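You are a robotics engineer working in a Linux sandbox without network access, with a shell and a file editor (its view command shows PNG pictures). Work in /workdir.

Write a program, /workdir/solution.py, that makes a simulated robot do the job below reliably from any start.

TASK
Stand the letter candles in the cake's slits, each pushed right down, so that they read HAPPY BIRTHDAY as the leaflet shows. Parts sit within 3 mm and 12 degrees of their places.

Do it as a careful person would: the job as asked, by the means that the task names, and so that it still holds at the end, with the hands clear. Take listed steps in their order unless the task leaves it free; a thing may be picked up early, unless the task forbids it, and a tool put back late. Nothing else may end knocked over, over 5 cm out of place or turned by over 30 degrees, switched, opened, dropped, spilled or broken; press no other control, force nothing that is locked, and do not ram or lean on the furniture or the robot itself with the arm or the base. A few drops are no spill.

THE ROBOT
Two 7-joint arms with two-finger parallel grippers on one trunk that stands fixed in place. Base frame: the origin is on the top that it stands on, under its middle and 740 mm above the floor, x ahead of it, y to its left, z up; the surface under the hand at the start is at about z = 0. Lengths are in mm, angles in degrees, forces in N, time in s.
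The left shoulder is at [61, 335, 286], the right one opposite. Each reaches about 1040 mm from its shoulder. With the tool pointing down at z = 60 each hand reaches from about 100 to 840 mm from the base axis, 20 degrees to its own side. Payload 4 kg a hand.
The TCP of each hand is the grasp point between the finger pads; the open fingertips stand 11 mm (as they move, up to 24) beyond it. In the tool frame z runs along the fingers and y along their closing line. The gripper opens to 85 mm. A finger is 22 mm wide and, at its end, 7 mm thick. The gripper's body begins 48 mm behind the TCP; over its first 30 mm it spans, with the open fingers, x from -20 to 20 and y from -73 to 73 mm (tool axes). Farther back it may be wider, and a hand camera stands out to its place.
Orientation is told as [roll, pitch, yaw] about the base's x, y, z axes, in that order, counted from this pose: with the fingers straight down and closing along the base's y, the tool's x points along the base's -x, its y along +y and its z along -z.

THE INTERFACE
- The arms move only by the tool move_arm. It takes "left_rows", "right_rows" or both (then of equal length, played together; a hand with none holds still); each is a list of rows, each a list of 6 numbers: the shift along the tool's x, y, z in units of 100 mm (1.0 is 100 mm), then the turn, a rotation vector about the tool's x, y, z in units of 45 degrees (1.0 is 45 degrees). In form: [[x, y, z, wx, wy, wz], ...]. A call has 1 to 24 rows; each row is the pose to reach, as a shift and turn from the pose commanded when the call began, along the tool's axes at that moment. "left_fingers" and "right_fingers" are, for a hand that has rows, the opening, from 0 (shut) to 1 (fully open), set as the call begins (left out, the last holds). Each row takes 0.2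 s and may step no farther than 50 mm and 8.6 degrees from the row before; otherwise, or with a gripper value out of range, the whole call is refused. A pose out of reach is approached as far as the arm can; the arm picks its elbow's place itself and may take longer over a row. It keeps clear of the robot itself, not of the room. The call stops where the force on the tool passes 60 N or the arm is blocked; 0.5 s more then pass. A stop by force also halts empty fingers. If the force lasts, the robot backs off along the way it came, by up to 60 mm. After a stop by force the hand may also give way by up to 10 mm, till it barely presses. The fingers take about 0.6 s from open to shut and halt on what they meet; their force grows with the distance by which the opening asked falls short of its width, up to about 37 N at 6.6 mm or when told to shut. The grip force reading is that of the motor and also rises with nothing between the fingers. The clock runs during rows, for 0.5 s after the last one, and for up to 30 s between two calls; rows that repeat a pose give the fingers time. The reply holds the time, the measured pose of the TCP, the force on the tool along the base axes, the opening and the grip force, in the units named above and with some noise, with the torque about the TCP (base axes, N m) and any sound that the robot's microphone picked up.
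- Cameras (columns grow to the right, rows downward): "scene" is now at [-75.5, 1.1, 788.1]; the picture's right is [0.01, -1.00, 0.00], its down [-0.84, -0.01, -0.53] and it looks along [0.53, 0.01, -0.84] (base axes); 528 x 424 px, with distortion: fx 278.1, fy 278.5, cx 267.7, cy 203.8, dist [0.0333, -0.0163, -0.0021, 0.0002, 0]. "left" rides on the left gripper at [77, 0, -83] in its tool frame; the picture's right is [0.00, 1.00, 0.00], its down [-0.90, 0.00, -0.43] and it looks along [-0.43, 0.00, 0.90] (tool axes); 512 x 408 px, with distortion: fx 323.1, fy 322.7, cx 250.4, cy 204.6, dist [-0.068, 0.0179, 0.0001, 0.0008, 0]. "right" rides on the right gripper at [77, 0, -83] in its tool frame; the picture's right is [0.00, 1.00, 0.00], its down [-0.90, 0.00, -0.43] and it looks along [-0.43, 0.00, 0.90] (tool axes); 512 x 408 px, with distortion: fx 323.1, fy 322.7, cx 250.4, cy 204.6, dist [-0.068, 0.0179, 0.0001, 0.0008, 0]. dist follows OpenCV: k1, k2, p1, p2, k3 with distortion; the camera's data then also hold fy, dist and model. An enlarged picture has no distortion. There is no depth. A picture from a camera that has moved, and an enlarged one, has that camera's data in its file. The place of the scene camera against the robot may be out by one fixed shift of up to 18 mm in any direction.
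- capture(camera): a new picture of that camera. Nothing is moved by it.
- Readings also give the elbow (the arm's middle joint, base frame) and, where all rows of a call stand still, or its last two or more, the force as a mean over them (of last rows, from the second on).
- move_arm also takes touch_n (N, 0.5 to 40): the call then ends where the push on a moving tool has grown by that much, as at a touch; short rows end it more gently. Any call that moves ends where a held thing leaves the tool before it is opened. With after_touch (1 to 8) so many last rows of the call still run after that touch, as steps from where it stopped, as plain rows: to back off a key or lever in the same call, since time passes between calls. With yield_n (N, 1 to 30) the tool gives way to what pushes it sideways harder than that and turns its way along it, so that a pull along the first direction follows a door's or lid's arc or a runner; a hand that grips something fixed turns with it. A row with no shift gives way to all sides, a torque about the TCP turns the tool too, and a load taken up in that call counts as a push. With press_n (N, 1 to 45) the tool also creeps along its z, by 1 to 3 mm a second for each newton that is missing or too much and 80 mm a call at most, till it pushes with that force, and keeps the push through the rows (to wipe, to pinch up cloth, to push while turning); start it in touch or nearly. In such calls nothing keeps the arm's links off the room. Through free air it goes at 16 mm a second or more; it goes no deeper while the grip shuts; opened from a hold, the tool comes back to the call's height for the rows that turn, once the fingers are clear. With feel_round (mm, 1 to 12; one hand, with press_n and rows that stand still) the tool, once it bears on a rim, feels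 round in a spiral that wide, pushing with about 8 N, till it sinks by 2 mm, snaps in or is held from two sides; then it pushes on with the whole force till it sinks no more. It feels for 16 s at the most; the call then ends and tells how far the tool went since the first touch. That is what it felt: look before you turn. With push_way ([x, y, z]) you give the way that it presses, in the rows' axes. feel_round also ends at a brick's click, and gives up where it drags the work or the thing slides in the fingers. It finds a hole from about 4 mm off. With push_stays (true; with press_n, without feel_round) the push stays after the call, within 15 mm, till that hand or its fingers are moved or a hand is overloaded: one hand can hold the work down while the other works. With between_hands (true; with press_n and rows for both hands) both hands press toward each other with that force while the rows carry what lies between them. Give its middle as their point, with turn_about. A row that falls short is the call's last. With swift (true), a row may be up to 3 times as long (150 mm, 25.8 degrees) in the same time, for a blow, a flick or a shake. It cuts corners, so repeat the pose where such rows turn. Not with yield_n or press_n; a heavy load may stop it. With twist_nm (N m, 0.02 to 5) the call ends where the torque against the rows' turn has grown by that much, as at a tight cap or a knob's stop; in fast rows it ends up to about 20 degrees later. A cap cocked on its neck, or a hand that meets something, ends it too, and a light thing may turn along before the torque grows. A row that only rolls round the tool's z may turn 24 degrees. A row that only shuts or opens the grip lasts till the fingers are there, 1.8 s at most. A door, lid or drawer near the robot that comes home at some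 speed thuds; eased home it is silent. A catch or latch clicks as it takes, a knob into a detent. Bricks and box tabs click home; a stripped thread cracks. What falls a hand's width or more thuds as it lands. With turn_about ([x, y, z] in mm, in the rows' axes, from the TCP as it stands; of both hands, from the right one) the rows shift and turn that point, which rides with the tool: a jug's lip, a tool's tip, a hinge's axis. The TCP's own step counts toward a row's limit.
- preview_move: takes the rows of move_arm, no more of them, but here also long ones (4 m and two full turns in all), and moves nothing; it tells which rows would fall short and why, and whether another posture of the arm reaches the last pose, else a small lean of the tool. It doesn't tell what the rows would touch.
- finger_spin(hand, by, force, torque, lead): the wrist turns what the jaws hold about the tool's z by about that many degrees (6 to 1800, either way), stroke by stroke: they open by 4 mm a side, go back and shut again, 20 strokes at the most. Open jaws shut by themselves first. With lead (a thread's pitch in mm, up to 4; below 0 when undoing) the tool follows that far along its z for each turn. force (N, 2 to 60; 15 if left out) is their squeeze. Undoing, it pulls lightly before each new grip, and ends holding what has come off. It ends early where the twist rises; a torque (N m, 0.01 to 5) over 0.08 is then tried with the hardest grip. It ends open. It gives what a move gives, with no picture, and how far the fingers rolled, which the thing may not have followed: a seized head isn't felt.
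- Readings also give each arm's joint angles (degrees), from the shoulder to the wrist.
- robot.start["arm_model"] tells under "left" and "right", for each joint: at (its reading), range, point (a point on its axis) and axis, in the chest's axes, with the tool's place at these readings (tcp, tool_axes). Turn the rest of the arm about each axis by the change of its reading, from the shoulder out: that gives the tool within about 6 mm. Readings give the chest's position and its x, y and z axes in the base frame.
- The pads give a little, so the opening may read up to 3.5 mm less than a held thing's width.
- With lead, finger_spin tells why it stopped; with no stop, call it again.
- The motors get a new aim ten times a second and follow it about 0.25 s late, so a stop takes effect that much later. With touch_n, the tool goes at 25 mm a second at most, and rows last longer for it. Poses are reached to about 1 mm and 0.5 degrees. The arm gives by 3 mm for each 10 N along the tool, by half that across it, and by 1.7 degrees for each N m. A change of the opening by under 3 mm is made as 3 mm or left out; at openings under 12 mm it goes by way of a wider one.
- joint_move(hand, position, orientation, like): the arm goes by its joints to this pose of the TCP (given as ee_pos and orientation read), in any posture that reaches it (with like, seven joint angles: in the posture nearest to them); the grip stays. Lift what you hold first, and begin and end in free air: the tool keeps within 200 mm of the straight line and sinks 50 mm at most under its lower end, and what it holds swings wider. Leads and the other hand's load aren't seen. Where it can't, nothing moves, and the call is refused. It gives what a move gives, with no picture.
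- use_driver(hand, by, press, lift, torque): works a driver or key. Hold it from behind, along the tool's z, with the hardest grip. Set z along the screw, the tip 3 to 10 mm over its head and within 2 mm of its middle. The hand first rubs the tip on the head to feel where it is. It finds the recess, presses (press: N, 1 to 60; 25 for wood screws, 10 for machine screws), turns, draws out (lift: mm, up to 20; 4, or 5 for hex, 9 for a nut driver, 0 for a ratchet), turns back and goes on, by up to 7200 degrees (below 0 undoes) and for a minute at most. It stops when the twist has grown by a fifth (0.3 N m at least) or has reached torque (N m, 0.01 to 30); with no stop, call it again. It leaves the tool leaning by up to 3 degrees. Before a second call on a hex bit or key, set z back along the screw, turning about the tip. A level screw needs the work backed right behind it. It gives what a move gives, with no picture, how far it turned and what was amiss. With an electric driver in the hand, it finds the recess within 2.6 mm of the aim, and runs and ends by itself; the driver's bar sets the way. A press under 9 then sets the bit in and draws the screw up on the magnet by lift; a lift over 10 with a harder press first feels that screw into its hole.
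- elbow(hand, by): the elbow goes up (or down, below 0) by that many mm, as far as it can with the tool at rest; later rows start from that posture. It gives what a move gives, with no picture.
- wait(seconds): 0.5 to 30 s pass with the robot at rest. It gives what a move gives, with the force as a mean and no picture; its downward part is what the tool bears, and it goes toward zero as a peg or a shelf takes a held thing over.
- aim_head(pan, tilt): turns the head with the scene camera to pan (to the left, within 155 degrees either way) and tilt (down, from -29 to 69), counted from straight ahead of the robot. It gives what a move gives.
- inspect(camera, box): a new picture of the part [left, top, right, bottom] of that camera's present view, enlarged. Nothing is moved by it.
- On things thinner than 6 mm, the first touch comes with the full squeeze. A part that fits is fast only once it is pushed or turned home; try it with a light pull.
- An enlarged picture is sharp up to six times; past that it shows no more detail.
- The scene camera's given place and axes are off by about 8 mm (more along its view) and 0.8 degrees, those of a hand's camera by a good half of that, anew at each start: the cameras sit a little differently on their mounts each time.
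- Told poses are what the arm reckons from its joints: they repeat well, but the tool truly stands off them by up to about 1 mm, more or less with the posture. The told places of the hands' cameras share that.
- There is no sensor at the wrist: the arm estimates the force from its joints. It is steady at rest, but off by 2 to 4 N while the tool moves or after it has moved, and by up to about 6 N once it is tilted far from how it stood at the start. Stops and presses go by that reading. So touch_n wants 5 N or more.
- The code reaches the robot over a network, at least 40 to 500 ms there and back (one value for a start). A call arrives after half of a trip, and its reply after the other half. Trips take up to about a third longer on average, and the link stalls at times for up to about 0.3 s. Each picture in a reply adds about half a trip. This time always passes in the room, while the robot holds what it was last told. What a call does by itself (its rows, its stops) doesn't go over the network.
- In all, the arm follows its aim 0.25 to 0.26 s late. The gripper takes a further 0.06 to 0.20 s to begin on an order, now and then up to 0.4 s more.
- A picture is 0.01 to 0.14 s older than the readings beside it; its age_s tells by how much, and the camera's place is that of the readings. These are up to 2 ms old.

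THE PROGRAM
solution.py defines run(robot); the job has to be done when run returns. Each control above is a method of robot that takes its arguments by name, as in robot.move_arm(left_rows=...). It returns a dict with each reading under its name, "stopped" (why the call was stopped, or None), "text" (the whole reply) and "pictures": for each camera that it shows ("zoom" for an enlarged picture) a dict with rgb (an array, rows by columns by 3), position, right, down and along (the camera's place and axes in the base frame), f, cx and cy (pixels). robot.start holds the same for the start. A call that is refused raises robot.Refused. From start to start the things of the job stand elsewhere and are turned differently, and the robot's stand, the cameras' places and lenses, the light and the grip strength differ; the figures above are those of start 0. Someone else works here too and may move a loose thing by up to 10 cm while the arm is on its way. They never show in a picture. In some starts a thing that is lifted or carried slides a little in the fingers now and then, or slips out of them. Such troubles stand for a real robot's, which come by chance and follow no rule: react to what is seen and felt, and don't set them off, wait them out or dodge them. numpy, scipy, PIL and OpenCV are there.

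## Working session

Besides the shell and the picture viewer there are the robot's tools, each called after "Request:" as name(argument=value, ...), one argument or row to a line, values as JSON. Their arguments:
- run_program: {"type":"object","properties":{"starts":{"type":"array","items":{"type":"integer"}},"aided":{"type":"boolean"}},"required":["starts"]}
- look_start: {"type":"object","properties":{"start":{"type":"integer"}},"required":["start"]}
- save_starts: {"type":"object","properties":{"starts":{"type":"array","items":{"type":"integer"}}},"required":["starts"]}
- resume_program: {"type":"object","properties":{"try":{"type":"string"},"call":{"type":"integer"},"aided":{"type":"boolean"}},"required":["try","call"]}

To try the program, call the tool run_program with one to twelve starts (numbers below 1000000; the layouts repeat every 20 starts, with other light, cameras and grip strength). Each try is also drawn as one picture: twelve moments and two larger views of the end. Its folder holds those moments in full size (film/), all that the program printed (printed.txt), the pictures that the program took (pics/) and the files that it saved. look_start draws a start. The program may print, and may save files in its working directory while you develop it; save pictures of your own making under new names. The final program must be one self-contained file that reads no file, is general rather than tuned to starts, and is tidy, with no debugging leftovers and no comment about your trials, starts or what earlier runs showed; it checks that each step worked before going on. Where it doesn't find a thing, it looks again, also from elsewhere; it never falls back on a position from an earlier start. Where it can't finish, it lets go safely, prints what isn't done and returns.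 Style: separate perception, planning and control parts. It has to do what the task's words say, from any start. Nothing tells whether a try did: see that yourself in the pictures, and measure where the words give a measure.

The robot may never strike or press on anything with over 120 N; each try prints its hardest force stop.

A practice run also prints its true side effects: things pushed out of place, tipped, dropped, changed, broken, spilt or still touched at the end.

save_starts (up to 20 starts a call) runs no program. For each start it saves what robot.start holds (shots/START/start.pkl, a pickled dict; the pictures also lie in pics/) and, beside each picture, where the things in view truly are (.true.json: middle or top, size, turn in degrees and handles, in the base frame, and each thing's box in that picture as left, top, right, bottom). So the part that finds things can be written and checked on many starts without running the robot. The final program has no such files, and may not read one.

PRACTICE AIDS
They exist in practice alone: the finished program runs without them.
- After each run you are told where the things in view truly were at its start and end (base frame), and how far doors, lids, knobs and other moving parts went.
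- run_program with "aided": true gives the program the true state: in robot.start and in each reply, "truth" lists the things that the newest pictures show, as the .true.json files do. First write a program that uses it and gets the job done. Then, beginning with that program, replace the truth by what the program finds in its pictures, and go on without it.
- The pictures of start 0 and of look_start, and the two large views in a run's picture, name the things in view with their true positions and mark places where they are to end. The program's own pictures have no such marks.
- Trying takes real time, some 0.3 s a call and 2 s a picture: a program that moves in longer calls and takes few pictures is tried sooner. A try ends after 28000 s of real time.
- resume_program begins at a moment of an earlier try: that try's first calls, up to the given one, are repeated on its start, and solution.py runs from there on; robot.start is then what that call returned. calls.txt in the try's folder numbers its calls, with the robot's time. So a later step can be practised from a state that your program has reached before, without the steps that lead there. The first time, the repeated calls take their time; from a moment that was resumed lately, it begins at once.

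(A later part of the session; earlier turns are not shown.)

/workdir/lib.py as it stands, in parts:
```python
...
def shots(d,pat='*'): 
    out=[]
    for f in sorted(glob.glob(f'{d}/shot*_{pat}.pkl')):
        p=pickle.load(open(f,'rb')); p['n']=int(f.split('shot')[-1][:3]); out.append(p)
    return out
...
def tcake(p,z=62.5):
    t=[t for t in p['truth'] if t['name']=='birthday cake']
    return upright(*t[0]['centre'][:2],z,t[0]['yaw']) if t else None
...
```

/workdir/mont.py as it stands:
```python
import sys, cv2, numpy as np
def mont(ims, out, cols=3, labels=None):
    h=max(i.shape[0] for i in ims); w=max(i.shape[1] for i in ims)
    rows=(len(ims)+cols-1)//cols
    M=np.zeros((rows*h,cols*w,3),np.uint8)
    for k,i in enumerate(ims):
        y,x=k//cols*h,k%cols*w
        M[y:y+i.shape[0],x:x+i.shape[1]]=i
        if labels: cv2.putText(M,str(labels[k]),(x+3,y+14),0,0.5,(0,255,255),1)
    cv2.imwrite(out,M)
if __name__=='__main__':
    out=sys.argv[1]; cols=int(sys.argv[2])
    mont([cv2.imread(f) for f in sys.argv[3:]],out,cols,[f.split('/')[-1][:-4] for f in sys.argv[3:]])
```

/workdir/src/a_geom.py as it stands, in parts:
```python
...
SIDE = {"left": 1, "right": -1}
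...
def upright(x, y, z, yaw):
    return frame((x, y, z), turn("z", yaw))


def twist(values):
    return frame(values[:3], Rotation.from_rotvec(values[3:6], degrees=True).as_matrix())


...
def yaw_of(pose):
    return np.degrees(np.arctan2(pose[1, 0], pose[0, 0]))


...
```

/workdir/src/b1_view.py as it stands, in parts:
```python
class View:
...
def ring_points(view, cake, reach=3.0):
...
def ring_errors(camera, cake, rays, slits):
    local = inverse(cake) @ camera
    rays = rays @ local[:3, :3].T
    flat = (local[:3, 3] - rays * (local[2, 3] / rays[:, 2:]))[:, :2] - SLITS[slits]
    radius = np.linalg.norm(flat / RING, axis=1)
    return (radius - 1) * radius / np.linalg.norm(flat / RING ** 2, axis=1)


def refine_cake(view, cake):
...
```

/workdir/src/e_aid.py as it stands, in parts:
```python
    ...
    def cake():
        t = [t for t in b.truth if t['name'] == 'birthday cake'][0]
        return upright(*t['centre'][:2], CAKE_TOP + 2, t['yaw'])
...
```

```bash
cd /workdir; cat lib.py t1.py show.py; ls runs/007_start1 | head -50
```

```text
import glob,pickle,sys
src=''.join(open(f).read() for f in ['/workdir/src/a_geom.py']+sorted(glob.glob('/workdir/src/b*.py'))+['/workdir/src/c_plan.py'])
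exec(compile(src,'src','exec'))
from mont import mont
np.set_printoptions(precision=2,suppress=True,linewidth=170)
def shots(d,pat='*'): 
    out=[]
    for f in sorted(glob.glob(f'{d}/shot*_{pat}.pkl')):
        p=pickle.load(open(f,'rb')); p['n']=int(f.split('shot')[-1][:3]); out.append(p)
    return out
def tool(p,h=None):
    h=h or p['cam']; return frame(p['read'][h+'_ee_pos'],Rotation.from_euler('xyz',p['read'][h+'_orientation'],degrees=True).as_matrix()@TOOL_DOWN)
COL = dict(red='H', orange='A', yellow='P', green='Y', blue='B', purple='I', pink='R', teal='T', white='D')
def tcake(p,z=62.5):
    t=[t for t in p['truth'] if t['name']=='birthday cake']
    return upright(*t[0]['centre'][:2],z,t[0]['yaw']) if t else None
def bgr(a): return np.clip(a,0,255).astype(np.uint8)[:,:,::-1].copy()
from lib import *
def calib(P,cake,freez=False):
    x=np.zeros(10); obs=[]
    for p in P:
        v=View(p); best=max((refine_cake(v,cake@upright(a,b,dz,0)) for a in (-8,-4,0,4,8) for b in (-8,-4,0,4,8) for dz in (-5,0,5)),key=lambda r:r[1])
        obs.append((v,*ring_points(v,best[0],2)))
    for it in range(3):
        f=lambda x: np.r_[np.concatenate([ring_errors(v.told@twist(x),cake@upright(x[6],x[7],x[9]*freez,x[8]),r,s) for v,r,s in obs]),x[:3]/50,x[9]/50]
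        r=least_squares(f,x,loss='cauchy',f_scale=0.3 if it else 2); x=r.x; c=cake@upright(x[6],x[7],x[9]*freez,x[8])
        obs=[(v,*ring_points(v,c,1.5)) for v in (View(p,twist(x)) for p in P)]
    print(x,c[:3,3],yaw_of(c),np.median(np.abs(r.fun)),[len(o[1]) for o in obs])
    return twist(x),c
if __name__=='__main__':
    P=shots('runs/005_start0','cal'); calib(P,tcake(P[0]),True); calib(P,tcake(P[0]))
    M={}
    for h in SIDE:
        P=[p for p in shots('runs/007_start1','cal') if p['cam']==h]; M[h],c=calib(P,tcake(P[0]))
    pickle.dump(M,open('my/M1.pkl','wb'))
    for p in shots('runs/007_start1','[DEF]?')+shots('runs/007_start1','face*'):
        v=View(p,M[p['cam']]); c0=tcake(p)
        if c0 is None: continue
        c,n=refine_cake(v,c0); rays,sl=ring_points(v,c,2)
        r=least_squares(lambda x: ring_errors(v.pose,c@upright(*x),rays,sl),np.zeros(4),loss='cauchy',f_scale=.3)
        c2=c@upright(*r.x)
        print(p['n'],p['tag'],p['cam'],n,c[:2,3],round(yaw_of(c),2),'free z',c2[:3,3])
import sys,glob,pickle,cv2
from mont import mont
d=sys.argv[1]; cols=int(sys.argv[2]); ims=[];lab=[]
for n in sys.argv[3:]:
    f=glob.glob(f'{d}/shot{int(n):03d}_*.pkl')[0]; p=pickle.load(open(f,'rb'))
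    ims.append(p['rgb'][:,:,::-1]); lab.append(f.split('/')[-1][4:-4])
mont(ims,'my/a.png',cols,lab)
calls.txt
film
film.png
pics
printed.txt
shot001_scene.pkl
shot002_scene.pkl
shot003_zoom.pkl
shot004_zoom.pkl
shot005_zoom.pkl
shot006_cal.pkl
shot007_cal.pkl
shot008_cal.pkl
shot009_cal.pkl
shot010_cal.pkl
shot011_cal.pkl
shot012_AA.pkl
shot013_BA.pkl
shot014_CA.pkl
shot015_DA.pkl
shot016_EA.pkl
shot017_FA.pkl
shot018_AH.pkl
shot019_BH.pkl
shot020_CH.pkl
shot021_DH.pkl
shot022_EH.pkl
shot023_FH.pkl
shot024_AY.pkl
shot025_BY.pkl
shot026_CY.pkl
shot027_DY.pkl
shot028_EY.pkl
shot029_FY.pkl
shot030_AP.pkl
shot031_BP.pkl
shot032_CP.pkl
shot033_DP.pkl
shot034_EP.pkl
shot035_FP.pkl
shot036_AP.pkl
shot037_BP.pkl
shot038_CP.pkl
shot039_DP.pkl
shot040_EP.pkl
shot041_FP.pkl
shot042_AR.pkl
shot043_BR.pkl
shot044_CR.pkl
shot045_DR.pkl
```

```bash
cd /workdir; python3 show.py runs/007_start1 3 12 13 14 15 16 17; cp my/a.png my/b.png; python3 show.py runs/007_start1 3 93 96 99 102 105 3; cat mont.py; ls runs/007_start1 | tail -25
```

```text
import sys, cv2, numpy as np
def mont(ims, out, cols=3, labels=None):
    h=max(i.shape[0] for i in ims); w=max(i.shape[1] for i in ims)
    rows=(len(ims)+cols-1)//cols
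    M=np.zeros((rows*h,cols*w,3),np.uint8)
    for k,i in enumerate(ims):
        y,x=k//cols*h,k%cols*w
        M[y:y+i.shape[0],x:x+i.shape[1]]=i
        if labels: cv2.putText(M,str(labels[k]),(x+3,y+14),0,0.5,(0,255,255),1)
    cv2.imwrite(out,M)
if __name__=='__main__':
    out=sys.argv[1]; cols=int(sys.argv[2])
    mont([cv2.imread(f) for f in sys.argv[3:]],out,cols,[f.split('/')[-1][:-4] for f in sys.argv[3:]])
shot082_EY.pkl
shot083_FY.pkl
shot084_AA.pkl
shot085_BA.pkl
shot086_CA.pkl
shot087_DA.pkl
shot088_EA.pkl
shot089_FA.pkl
shot090_end.pkl
shot091_face.pkl
shot092_face.pkl
shot093_facez.pkl
shot094_face.pkl
shot095_face.pkl
shot096_facez.pkl
shot097_face.pkl
shot098_face.pkl
shot099_facez.pkl
shot100_face.pkl
shot101_face.pkl
shot102_facez.pkl
shot103_face.pkl
shot104_face.pkl
shot105_facez.pkl
solution.py
```

View /workdir/my/b.png

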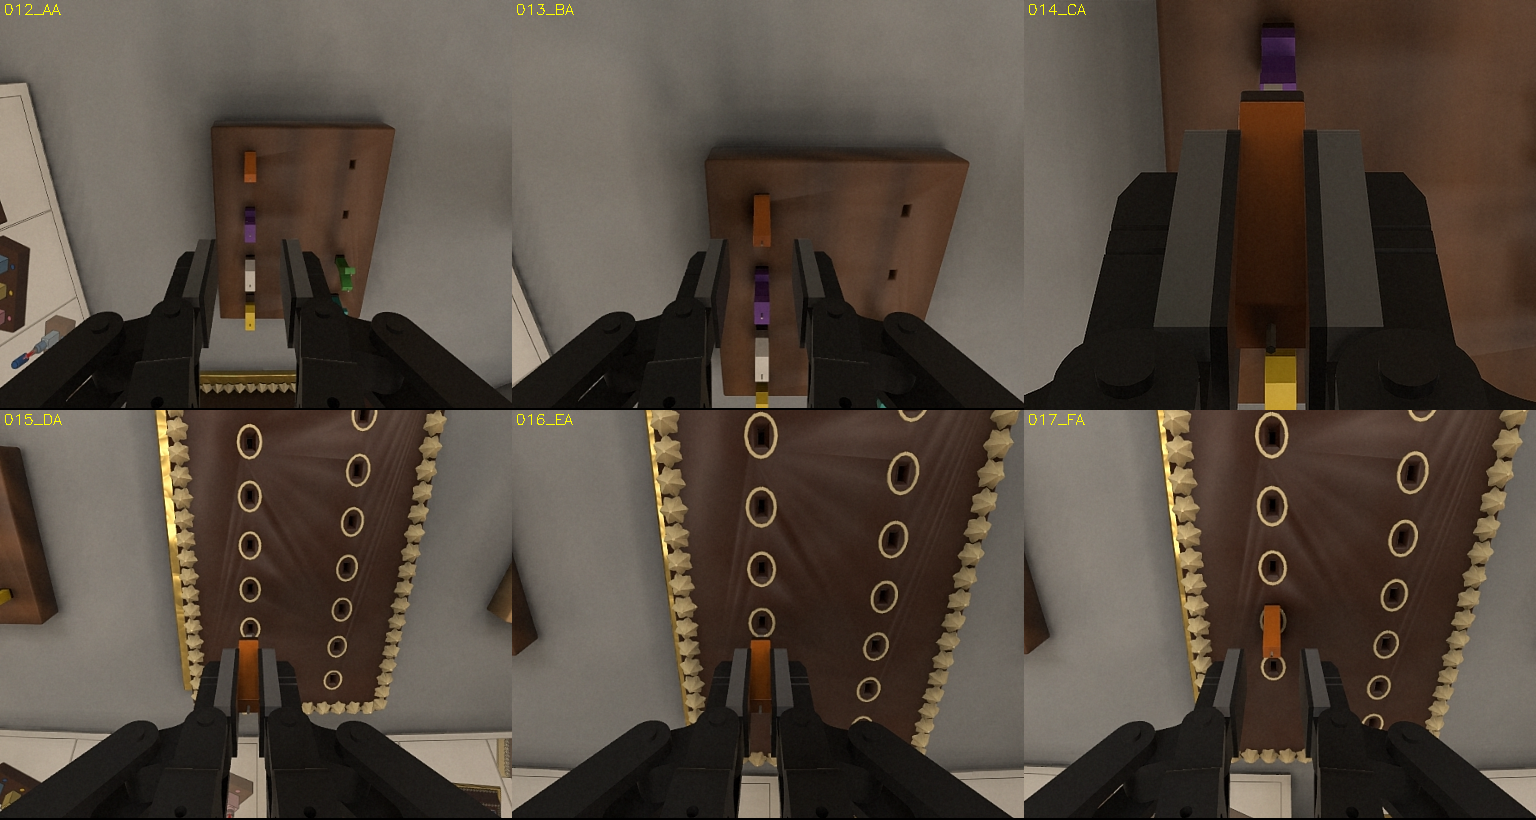

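View /workdir/my/a.png

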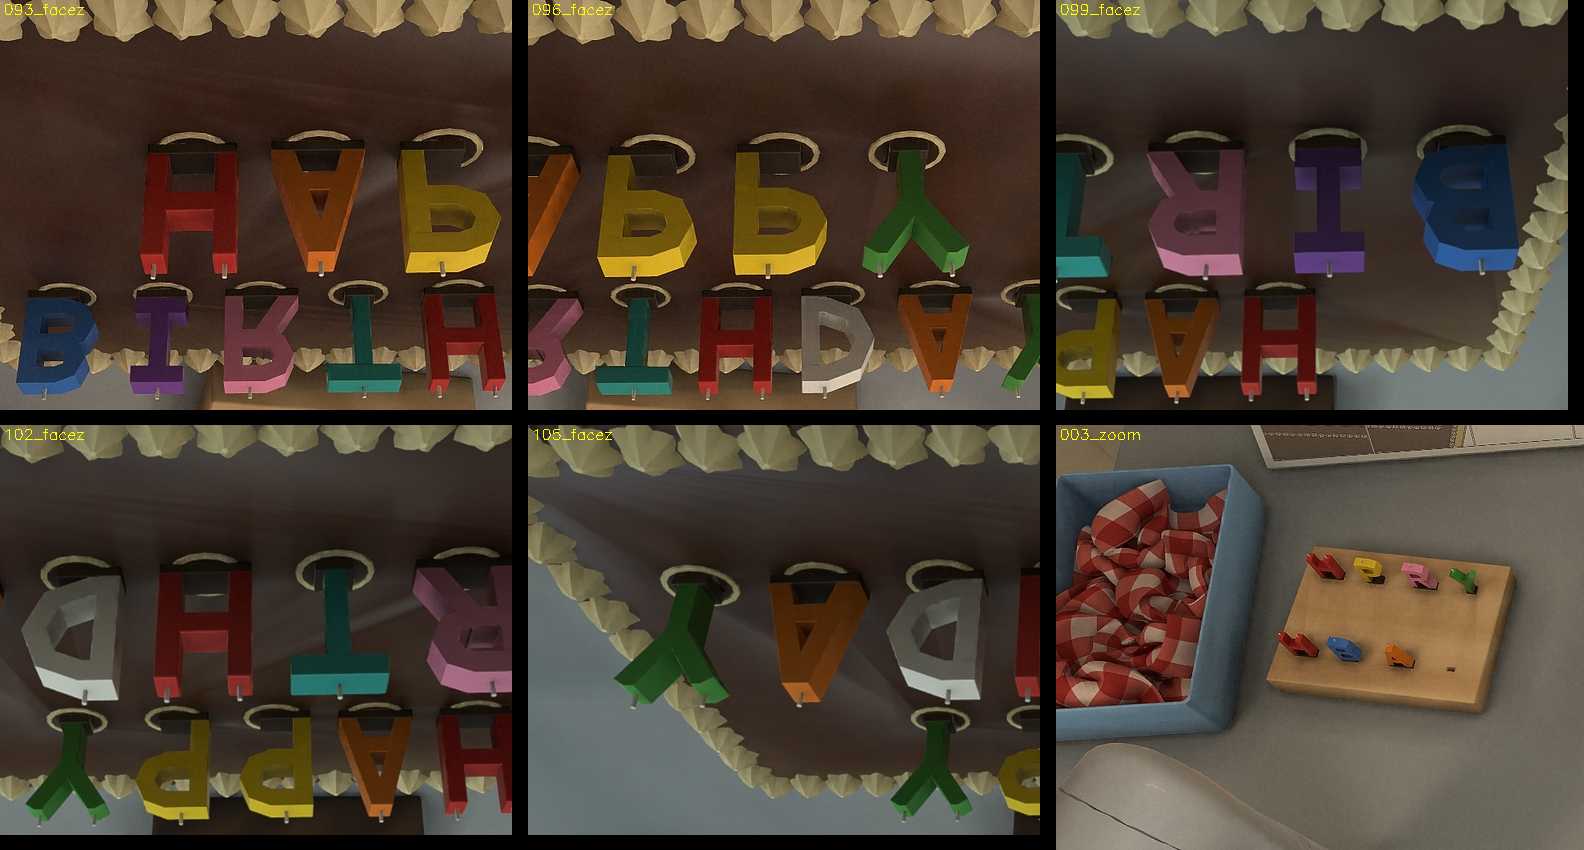

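```bash
cd /workdir; cat > t1.py <<'E'
from lib import *
def calib(P,cake,freez=False):
    x=np.zeros(10); obs=[]
    for p in P:
        v=View(p); best=max((refine_cake(v,cake@upright(a,b,dz,0)) for a in (-8,-4,0,4,8) for b in (-8,-4,0,4,8) for dz in (-5,0,5)),key=lambda r:r[1])
        obs.append((v,*ring_points(v,best[0],2)))
    for it in range(3):
        f=lambda x: np.r_[np.concatenate([ring_errors(v.told@twist(x),cake@upright(x[6],x[7],x[9]*freez,x[8]),r,s) for v,r,s in obs]),x[:3]/25,x[3:6]/3,x[9]/50]
        r=least_squares(f,x,loss='cauchy',f_scale=0.3 if it else 2); x=r.x; c=cake@upright(x[6],x[7],x[9]*freez,x[8])
        obs=[(v,*ring_points(v,c,1.5)) for v in (View(p,twist(x)) for p in P)]
    print(x,c[:3,3],yaw_of(c),np.median(np.abs(r.fun)),[len(o[1]) for o in obs])
    return twist(x),c
if __name__=='__main__':
    M={}
    for h in SIDE:
        P=[p for p in shots('runs/007_start1','cal') if p['cam']==h]
        calib(P,tcake(P[0]))
        P+=[p for p in shots('runs/007_start1','[DE]?') if p['cam']==h and p['n']<18]
        M[h],c=calib(P,tcake(P[0]))
        P=[p for p in shots('runs/007_start1','[DE]?')+shots('runs/007_start1','face') if p['cam']==h and p['n']>50]
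        M[h],c=calib(P,tcake(P[0]),True)
        print(tcake(P[0])[:3,3],yaw_of(tcake(P[0])),tcake(P[-1])[:3,3],yaw_of(tcake(P[-1])))
    pickle.dump(M,open('my/M1.pkl','wb'))
    for p in shots('runs/007_start1','[DE]?')+shots('runs/007_start1','face*'):
        v=View(p,M[p['cam']]); c0=tcake(p)
        if c0 is None: continue
        c,n=refine_cake(v,c0); rays,sl=ring_points(v,c,2)
        r=least_squares(lambda x: ring_errors(v.pose,c@upright(*x),rays,sl),np.zeros(4),loss='cauchy',f_scale=.3)
        c2=c@upright(*r.x)
        print(p['n'],p['tag'],p['cam'],n,c[:2,3],round(yaw_of(c),2),'free z',c2[:3,3])
    print([ (t['name'],t['centre'],t['yaw'],t['tilt'],t['size']) for t in p['truth']])
E
python3 t1.py
```

```text
[-17.59   3.14   1.19   0.12   6.65 -14.58   0.42   0.01  16.71   0.  ] [313.58  19.98  62.5 ] -162.2859378926372 0.04668860420976033 [302, 295, 282]
[-17.59   3.14   1.19   0.12   6.65 -14.58   0.42   0.01  16.71   0.  ] [313.58  19.98  62.5 ] -162.2859378926372 0.04668860420976033 [302, 295, 282]
[-1.63  1.83 -0.71  0.32 -0.51  0.54  0.34  0.07  0.03 -0.79] [313.66  19.92  61.71] -178.97354376594257 0.13039510381556024 [130, 103, 102, 105, 157, 153, 141, 144, 147, 123, 95, 50, 140, 139, 159, 159, 157, 159]
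[314.   20.   62.5] -179.0 [314.   20.   62.5] -179.0
[-0.41  1.81 -4.66  0.38  0.39 -0.82  0.04 -0.11  1.11  0.  ] [313.96  20.11  62.5 ] -177.89483090230095 0.05052918787140974 [288, 283, 281]
[ 1.29  1.72 -4.67  0.36 -0.17 -0.06  0.04 -0.04  0.21  0.  ] [313.96  20.04  62.5 ] -178.79395565846735 0.05544674294753781 [288, 283, 281, 272, 219]
[ 1.31  1.02 -3.75  0.5  -0.38  0.13 -0.97 -0.58 -0.18 -2.6 ] [314.96  20.6   59.9 ] -179.17801164288804 0.12386597953985036 [98, 78, 166, 168, 173, 171]
[314.   20.   62.5] -179.0 [314.   20.   62.5] -179.0
15 DA right 241 [313.03  19.17] -179.08 free z [313.39  19.42  61.  ]
16 EA right 181 [312.99  19.16] -179.13 free z [313.43  19.49  61.07]
21 DH left 207 [313.74  19.62] -178.97 free z [313.83  19.71  62.08]
22 EH left 189 [313.73  19.76] -178.98 free z [313.88  19.89  62.02]
27 DY left 187 [313.2   19.68] -179.01 free z [313.56  19.86  61.76]
28 EY left 147 [313.24  19.71] -179.02 free z [313.51  19.85  61.98]
33 DP left 241 [313.28  19.69] -179.06 free z [313.54  19.86  61.77]
34 EP left 194 [313.31  19.97] -179.03 free z [313.48  20.1   62.09]
39 DP left 207 [313.15  19.65] -179.06 free z [313.42  19.84  61.75]
40 EP left 154 [313.33  19.22] -179.05 free z [313.61  19.5   61.71]
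45 DR left 153 [313.46  20.01] -178.99 free z [313.6   19.98  61.6 ]
46 ER left 120 [313.28  20.15] -178.96 free z [313.44  20.09  61.57]
51 DI left 128 [313.39  19.92] -179.04 free z [313.4   19.89  61.63]
52 EI left 96 [313.48  20.32] -179.07 free z [313.45  20.25  61.25]
57 DB left 100 [313.83  20.22] -179.01 free z [313.62  20.18  62.26]
58 EB left 103 [313.63  20.07] -178.99 free z [313.25  20.04  62.2 ]
63 DH left 157 [313.65  19.98] -178.97 free z [313.74  19.88  61.58]
64 EH left 149 [313.72  19.93] -179.04 free z [313.76  19.87  61.75]
69 DT left 138 [313.67  19.88] -178.99 free z [313.76  19.8   61.46]
70 ET left 135 [313.4   20.03] -178.97 free z [313.45  19.92  61.43]
75 DD left 147 [313.43  19.82] -179.02 free z [313.6   19.77  61.79]
76 ED left 120 [313.63  20.  ] -178.98 free z [313.81  19.84  61.75]
81 DY left 92 [313.09  19.94] -179.02 free z [313.57  19.82  61.38]
82 EY left 49 [313.28  19.82] -179.05 free z [313.67  19.75  61.72]
87 DA right 64 [315.76  21.01] -179.0 free z [314.93  20.87  59.52]
88 EA right 45 [315.13  21.46] -178.66 free z [314.81  20.45  59.64]
91 face right 66 [316.1   17.39] -179.21 free z [315.    20.42  60.01]
92 face right 67 [316.1   17.38] -179.18 free z [314.99  20.4   60.02]
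93 facez right 50 [315.06  17.23] -179.25 free z [314.76  20.56  60.19]
94 face right 64 [314.94  17.5 ] -179.12 free z [314.99  20.57  59.99]
95 face right 65 [314.94  17.4 ] -179.11 free z [314.97  20.45  60.  ]
96 facez right 53 [314.85  17.61] -179.12 free z [314.76  20.48  60.22]
97 face left 123 [314.32  20.51] -178.95 free z [313.97  19.74  61.86]
98 face left 123 [314.3   20.49] -178.96 free z [313.96  19.73  61.86]
99 facez left 64 [314.24  20.34] -179.04 free z [314.19  19.66  62.02]
100 face left 133 [313.84  21.01] -178.94 free z [313.68  19.97  61.64]
101 face left 134 [313.85  21.01] -178.94 free z [313.69  19.98  61.65]
102 facez left 106 [313.92  20.73] -178.91 free z [313.83  19.99  61.94]
103 face left 134 [313.85  20.98] -178.96 free z [313.69  19.96  61.65]
104 face left 135 [313.83  20.98] -178.95 free z [313.68  19.96  61.66]
105 facez left 67 [314.12  20.57] -178.99 free z [313.91  20.07  62.08]Traceback (most recent call last):
  File "/workdir/t1.py", line 31, in <module>
    print([ (t['name'],t['centre'],t['yaw'],t['tilt'],t['size']) for t in p['truth']])
                                   ~^^^^^^^
KeyError: 'yaw'
```

```bash
cd /workdir; grep -n "" runs/007_start1/printed.txt | sed -n 28,62p | cut -c1-330; cat start0/pics/000_scene.json | head -30; ls start0 start0/pics pics shots/0 shots/0/pics
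```

```text
28:40 move_arm right t=86.6 [363.0, -352.2, 60.0] [0.2, 0.1, 89.7] J[-3, 27, 1, 132, -1, 22, -85] F[0.7, 0.3, 0.5] g=7.9,26.8  | inhand [-0.2 -0.1 26. ] yaw -90.0 tilt 0 c [363.0, -352.0, 34.0]
29:41 move_arm right t=88.1 [363.0, -352.1, 180.4] [0.1, 0.1, 89.7] J[-2, 10, 3, 122, 0, 48, -85] F[3.6, 0.2, -1.2] g=7.9,27.1  | inhand [-0.1 -0.  26.4] yaw -90.0 tilt 0 c [363.0, -352.0, 154.0]
30:43 joint_move right t=94.2 [349.8, -193.3, 190.1] [0.3, -0.2, -134.7] J[25, 11, -1, 119, 0, 51, 20] F[4.2, -0.1, -0.1] g=7.9,27.3  | inhand [-0.3  0.5 26.1] yaw 45.0 tilt 1 c [350.0, -194.0, 164.0]
31:44 joint_move right t=100.6 [344.9, -11.9, 180.3] [0.1, 0.1, 1.0] J[46, 24, -2, 101, 1, 55, 132] F[0.8, 0.2, -0.5] g=7.9,26.7  | inhand [-0.1 -0.1 26.3] yaw -179.0 tilt 0 c [345.0, -12.0, 154.0]
32:46 move_arm right t=101.6 [344.1, -11.8, 130.7] [0.1, 0.1, 1.0] J[46, 28, -3, 105, 2, 46, 132] F[-0.4, 1.1, -0.7] g=7.9,27.4  | inhand [-0.9 -0.3 25.7] yaw -179.0 tilt 0 c [345.0, -12.0, 105.0]
33:48 move_arm right t=103.8 [344.2, -11.2, 95.8] [0.0, 0.2, 1.0] J[46, 32, -3, 107, 2, 41, 131] F[1.9, -1.3, 1.4] g=7.9,26.7  | inhand [-0.9 -0.8 25.8] yaw -179.0 tilt 0 c [345.0, -12.0, 70.0]
34:49 move_arm right t=105.0 [344.3, -11.5, 94.6] [0.0, 0.1, 1.0] J[47, 32, -1, 107, 1, 41, 132] F[0.9, -1.9, 5.4] g=7.9,26.9  | inhand [-0.8  0.5 25.6] yaw -179.0 tilt 0 c [345.0, -11.0, 69.0]
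35:50 move_arm right t=106.1 [344.1, -11.3, 93.5] [0.0, -0.3, 1.0] J[48, 32, -1, 108, 1, 40, 132] F[1.4, -1.1, 2.7] g=7.9,27.2  | inhand [-0.8 -0.7 25.5] yaw -179.0 tilt 1 c [345.0, -12.0, 68.0]
36:51 move_arm right t=107.2 [344.3, -11.4, 92.0] [0.0, -0.3, 1.0] J[48, 32, -1, 108, 1, 40, 132] F[1.6, -1.3, 3.0] g=7.9,27.3  | inhand [-0.6  0.4 26. ] yaw -179.0 tilt 1 c [345.0, -11.0, 66.0]
37:52 move_arm right t=108.4 [344.2, -11.4, 91.6] [0.0, 0.1, 1.0] J[47, 32, -1, 108, 1, 40, 132] F[1.2, -2.2, 4.8] g=7.9,26.7  | inhand [-0.8 -0.6 25.6] yaw -179.0 tilt 0 c [345.0, -12.0, 66.0]
38:53 move_arm right t=109.5 [344.4, -11.4, 90.5] [0.1, 0.0, 1.0] J[47, 32, -1, 108, 1, 40, 132] F[0.9, -2.1, 4.1] g=7.9,27.2  | inhand [-0.6  0.3 25.5] yaw -179.0 tilt 0 c [345.0, -11.0, 65.0]
39:54 move_arm right t=110.7 [344.5, -11.3, 90.0] [0.1, 0.1, 1.0] J[47, 32, -1, 108, 1, 40, 132] F[1.0, -2.5, 5.0] g=7.9,26.9  | inhand [-0.6  0.2 26. ] yaw -179.0 tilt 0 c [345.0, -11.0, 64.0]
40:55 move_arm right t=111.8 [344.4, -11.3, 89.2] [0.0, 0.0, 1.0] J[47, 33, -1, 108, 1, 40, 132] F[0.7, -2.8, 7.2] g=7.9,26.5  | inhand [-0.6  0.3 26.2] yaw -179.0 tilt 0 c [345.0, -11.0, 63.0]
41:56 move_arm right t=113.0 [344.4, -11.2, 88.2] [0.0, 0.0, 1.0] J[47, 33, -1, 108, 1, 40, 132] F[0.6, -2.8, 7.7] g=7.9,26.8  | inhand [-0.6  0.2 26.2] yaw -179.0 tilt 0 c [345.0, -11.0, 62.0]
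42:57 move_arm right t=113.8 [344.4, -11.9, 93.4] [0.1, 0.1, 1.0] J[47, 32, -2, 108, 1, 40, 132] F[-0.4, 0.2, -0.6] g=7.9,27.0  | inhand [-0.6 -0.2 26.4] yaw -179.0 tilt 0 c [345.0, -12.0, 67.0]
43:58 move_arm right t=114.8 [344.4, -12.0, 93.5] [0.1, 0.1, 1.0] J[47, 32, -2, 108, 1, 40, 132] F[0.8, -1.0, -1.7] g=22.4,0.1  | inhand [-0.6 -0.1 25.5] yaw -179.0 tilt 0 c [345.0, -12.0, 68.0]
44:59 move_arm right t=115.6 [344.4, -11.2, 131.4] [0.0, -0.1, 1.0] J[47, 28, -2, 105, 2, 47, 132] F[1.2, 1.4, -0.8] g=22.4,0.1  | inhand [-0.5 -0.8 63.4] yaw -179.0 tilt 0 c [345.0, -12.0, 68.0]
45:   seat [344.6 -11.5  64. ] -179
46:== plan 0 H 5.3 left 1 0 [385. 373.  28.] [314.  20.  64.] -179.0
47:61 move_arm right t=116.7 [344.3, -12.1, 179.2] [-0.1, -0.1, 1.0] J[46, 24, -3, 101, 2, 55, 131] F[0.8, 0.5, -1.0] g=22.4,0.2 
48:62 joint_move right t=118.6 [349.7, -208.4, 198.0] [-0.2, -0.4, -44.1] J[23, 9, 0, 119, 0, 52, 113] F[2.6, 0.5, 0.2] g=22.4,0.1 
49:63 joint_move right t=120.7 [349.4, -373.6, 206.9] [-0.1, -0.1, -89.6] J[-7, 6, 2, 121, 0, 53, 99] F[2.5, 0.2, -0.3] g=22.4,0.0 
50:64 joint_move right t=123.7 [224.8, -625.5, 230.0] [-0.1, -0.1, 179.7] J[-60, 10, 1, 111, 0, 59, 61] F[1.9, 1.5, -0.5] g=22.4,0.1 
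51:65 joint_move left t=126.9 [384.4, 372.8, 180.0] [0.1, 0.0, 79.0] J[-9, 13, -1, 119, 0, 49, 108] F[-0.1, -1.6, -1.2] g=26.4,0.1 
52:67 move_arm left t=127.9 [385.1, 373.0, 98.2] [0.2, 0.1, 79.1] J[-9, 23, -1, 125, 1, 32, 108] F[0.9, -1.0, -0.7] g=26.4,0.1 
53:69 move_arm left t=130.0 [384.3, 373.1, 59.4] [0.1, 0.1, 79.1] J[-9, 28, -1, 128, 1, 24, 107] F[0.7, -0.7, 0.1] g=26.4,0.1 
54:70 move_arm left t=131.2 [384.4, 373.1, 59.5] [0.1, 0.0, 79.1] J[-9, 28, -1, 128, 1, 24, 107] F[1.0, -0.7, 0.2] g=7.9,27.0  | inhand [ 0.2  0.3 25.5] yaw -101.0 tilt 0 c [384.0, 373.0, 34.0]
55:71 move_arm left t=132.7 [384.4, 372.7, 180.5] [0.1, 0.1, 79.1] J[-8, 12, 0, 119, 0, 49, 109] F[-1.1, 0.3, -2.3] g=7.9,26.7  | inhand [ 0.7  0.2 25.5] yaw -101.0 tilt 0 c [384.0, 372.0, 155.0]
56:73 joint_move left t=134.8 [364.5, 195.0, 189.9] [-0.2, 0.1, 40.0] J[22, 12, -2, 117, 0, 51, 116] F[1.2, -1.2, -1.4] g=7.9,26.6  | inhand [ 0.3  0.4 27.9] yaw -140.0 tilt 0 c [364.0, 195.0, 162.0]
57:74 joint_move left t=136.7 [374.3, -10.9, 180.0] [0.2, 0.0, 1.0] J[48, 28, 2, 94, -1, 58, 133] F[0.2, 0.1, -1.5] g=7.9,26.4  | inhand [ 0.3 -0.2 28. ] yaw -179.0 tilt 0 c [374.0, -11.0, 152.0]
58:76 move_arm left t=137.7 [374.7, -11.4, 130.5] [0.2, 0.0, 1.0] J[48, 32, 1, 98, 0, 50, 132] F[0.6, -0.6, -1.8] g=7.9,26.7  | inhand [ 0.7  0.3 28.5] yaw -179.0 tilt 0 c [374.0, -11.0, 102.0]
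59:78 move_arm left t=140.0 [374.9, -11.5, 95.9] [0.1, -0.2, 1.1] J[48, 35, 0, 100, 0, 45, 132] F[2.5, -0.4, 3.1] g=7.9,27.0  | inhand [ 1.   0.5 27.9] yaw -179.0 tilt 0 c [374.0, -11.0, 68.0]
60:79 move_arm left t=141.1 [374.1, -10.8, 94.3] [0.1, -0.1, 1.1] J[48, 35, 0, 100, 0, 44, 132] F[0.9, -0.6, -1.0] g=22.4,0.1  | inhand [ 0.1 -0.2 26.3] yaw -179.0 tilt 0 c [374.0, -11.0, 68.0]
61:80 move_arm left t=141.8 [374.9, -11.2, 133.1] [-0.1, -0.2, 1.1] J[48, 32, 1, 98, -1, 50, 132] F[-0.3, -1.4, -1.5] g=22.4,0.1  | inhand [ 1.1  0.3 65.1] yaw -179.0 tilt 0 c [374.0, -11.0, 68.0]
62:   seat [374.5 -10.9  64. ] -179
{"position": [-75.5, 1.1, 788.1], "right": [0.0143, -0.9999, 0.0], "down": [-0.8448, -0.0121, -0.5349], "along": [0.5348, 0.0076, -0.8449], "f": 278.1, "cx": 267.7, "cy": 203.8, "fy": 278.5, "dist": [0.0333, -0.0163, -0.0021, 0.0002, 0], "model": "radial", "age_s": 0.02}pics:

shots/0:
pics
start.pkl

shots/0/pics:
000_left.json
000_left.png
000_left.true.json
000_right.json
000_right.png
000_right.true.json
000_scene.json
000_scene.png
000_scene.true.json

start0:
pics

start0/pics:
000_left.json
000_left.png
000_right.json
000_right.png
000_scene.json
000_scene.png
```

View /workdir/start0/pics/000_scene.png

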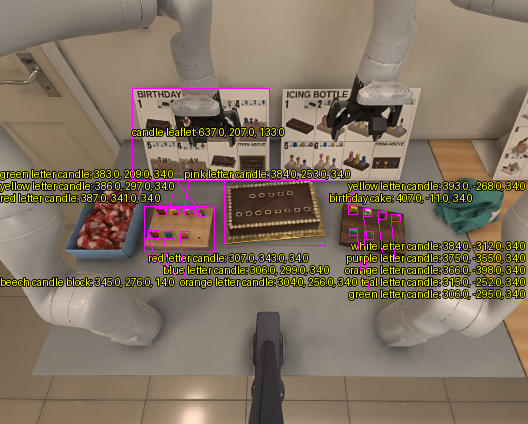

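```bash
cd /workdir; for d in 007_start1 006_start0 006_start15; do echo $d; python3 - <<E
import re
out=[];cur=[]
for l in open('runs/$d/printed.txt'):
    if l.startswith('== plan'):
        if cur: print(' ',name,' '.join(cur))
        name=' '.join(l.split()[3:8]); cur=[]
    m=re.search(r'inhand \[(.*?)\] yaw (\S+) tilt (\S+) c \[(.*?)\]',l)
    if m:
        v=[float(x) for x in m.group(1).split()]
        f=re.search(r'F\[(.*?)\]',l).group(1).split(',')[2]
        cur.append(f"({v[0]:.0f},{v[2]:.0f},t{m.group(3)},z{m.group(4).split(',')[2].strip()[:-2]})")
print(' ',name,' '.join(cur))
E
done
cat > t2.py <<'E'
from t1 import *
P=[p for p in shots('runs/007_start1','cal')+shots('runs/007_start1','[DE]?') if p['cam']=='right' and p['n']<18]
M,c=calib(P,tcake(P[0]))
for p in shots('runs/007_start1','[DEF]?')+shots('runs/007_start1','face*'):
    if p['cam']!='right': continue
    v=View(p,M); c0=tcake(p)
    if c0 is None: continue
    c,n=refine_cake(v,c0); rays,sl=ring_points(v,c,2)
    r=least_squares(lambda x: ring_errors(v.pose,c@upright(*x),rays,sl),np.zeros(4),loss='cauchy',f_scale=.3)
    print(p['n'],p['tag'],(c@upright(*r.x))[:3,3])
print([t for t in p['truth'] if 'cake' in t['name']])
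print([t for t in P[0]['truth'] if 'cake' in t['name']])
E
python3 t2.py
```

```text
007_start1
  A 5.1 right 1 0 (-0,26,t0,z34) (-0,26,t0,z154) (-0,26,t1,z164) (-0,26,t0,z154) (-1,26,t0,z105) (-1,26,t0,z70) (-1,26,t0,z69) (-1,26,t1,z68) (-1,26,t1,z66) (-1,26,t0,z66) (-1,26,t0,z65) (-1,26,t0,z64) (-1,26,t0,z63) (-1,26,t0,z62) (-1,26,t0,z67) (-1,26,t0,z68) (-0,63,t0,z68)
  H 5.3 left 1 0 (0,26,t0,z34) (1,26,t0,z155) (0,28,t0,z162) (0,28,t0,z152) (1,28,t0,z102) (1,28,t0,z68) (0,26,t0,z68) (1,65,t0,z68)
  Y 2.2 left 1 0 (-0,26,t0,z34) (-1,26,t0,z154) (-0,26,t0,z154) (0,26,t0,z105) (-0,26,t0,z68) (0,26,t0,z68) (0,65,t0,z68)
  P 2.2 left 1 0 (-1,26,t0,z34) (-1,26,t0,z154) (-0,26,t1,z164) (-0,27,t0,z153) (-0,27,t0,z104) (-0,27,t0,z69) (-0,28,t0,z68) (-0,66,t0,z68)
  P 4.2 left 1 -5 (-1,26,t0,z35) (-1,26,t0,z154) (0,26,t0,z154) (0,26,t0,z106) (-0,26,t0,z70) (-2,28,t0,z68) (-4,67,t0,z68)
  R 2.1 left 1 0 (-0,26,t0,z34) (0,26,t0,z155) (0,29,t0,z161) (1,29,t0,z151) (0,29,t0,z102) (0,29,t0,z68) (0,26,t0,z68) (-0,65,t0,z68)
  I 5.0 left 1 -10 (-3,27,t0,z34) (-3,27,t0,z154) (-2,27,t5,z163) (-3,27,t0,z153) (-2,27,t0,z105) (-3,27,t0,z68) (-3,27,t0,z68) (-9,66,t0,z68)
  B 5.2 left -1 15 (4,27,t1,z34) (4,27,t1,z154) (4,28,t2,z152) (5,29,t2,z103) (5,29,t2,z67) (4,28,t0,z68) (14,65,t0,z68)
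  H 3.2 left 1 -10 (-3,27,t1,z34) (-2,28,t1,z153) (-2,27,t0,z152) (-2,27,t0,z105) (-2,28,t0,z69) (-3,28,t0,z68) (-10,65,t0,z68)
  T 3.9 left 1 -5 (-1,26,t0,z34) (-0,26,t0,z154) (0,27,t0,z154) (-0,26,t0,z105) (-0,26,t0,z70) (-1,28,t0,z68) (-4,66,t0,z68)
  D 4.4 left 1 -5 (-1,26,t0,z34) (-0,27,t0,z154) (0,26,t0,z154) (0,26,t0,z105) (-0,26,t0,z69) (-1,27,t0,z68) (-4,65,t0,z68)
  Y 4.2 left 1 -5 (-1,27,t0,z34) (-1,26,t0,z153) (-1,27,t0,z153) (-1,27,t0,z105) (0,26,t0,z69) (-0,28,t0,z68) (-4,66,t0,z68)
  A 7.9 right -1 -5 (-0,26,t1,z34) (-1,27,t1,z154) (-0,27,t1,z153) (-0,27,t1,z104) (-1,26,t1,z69) (-1,27,t0,z68) (-5,66,t0,z68)
006_start0
006_start15
[ 1.29  1.72 -4.67  0.36 -0.17 -0.06  0.04 -0.04  0.21  0.  ] [313.96  20.04  62.5 ] -178.79395565846735 0.05544674294753781 [288, 283, 281, 272, 219]
15 DA [313.99  20.02  62.51]
16 EA [313.89  19.99  62.58]
17 FA [313.71  20.06  60.93]
87 DA [314.2   20.39  60.8 ]
88 EA [314.19  20.08  60.92]
89 FA [314.27  20.25  60.88]
91 face [314.36  19.95  61.5 ]
92 face [314.36  19.93  61.51]
93 facez [314.12  19.65  61.98]
94 face [314.28  20.4   61.63]
95 face [314.26  20.27  61.65]
96 facez [314.06  20.13  61.97]
[{'name': 'birthday cake', 'centre': [314.0, 20.0, 33.0], 'size': [320.0, 200.0, 68.0], 'yaw': -179.0, 'tilt': 0, 'foot_top_z': [-1.0, 67.0]}]
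[{'name': 'birthday cake', 'centre': [314.0, 20.0, 34.0], 'size': [320.0, 200.0, 68.0], 'yaw': -179.0, 'tilt': 0, 'foot_top_z': [0.0, 68.0]}]Traceback (most recent call last):
  File "<stdin>", line 12, in <module>
NameError: name 'name' is not defined
Traceback (most recent call last):
  File "<stdin>", line 12, in <module>
NameError: name 'name' is not defined
```

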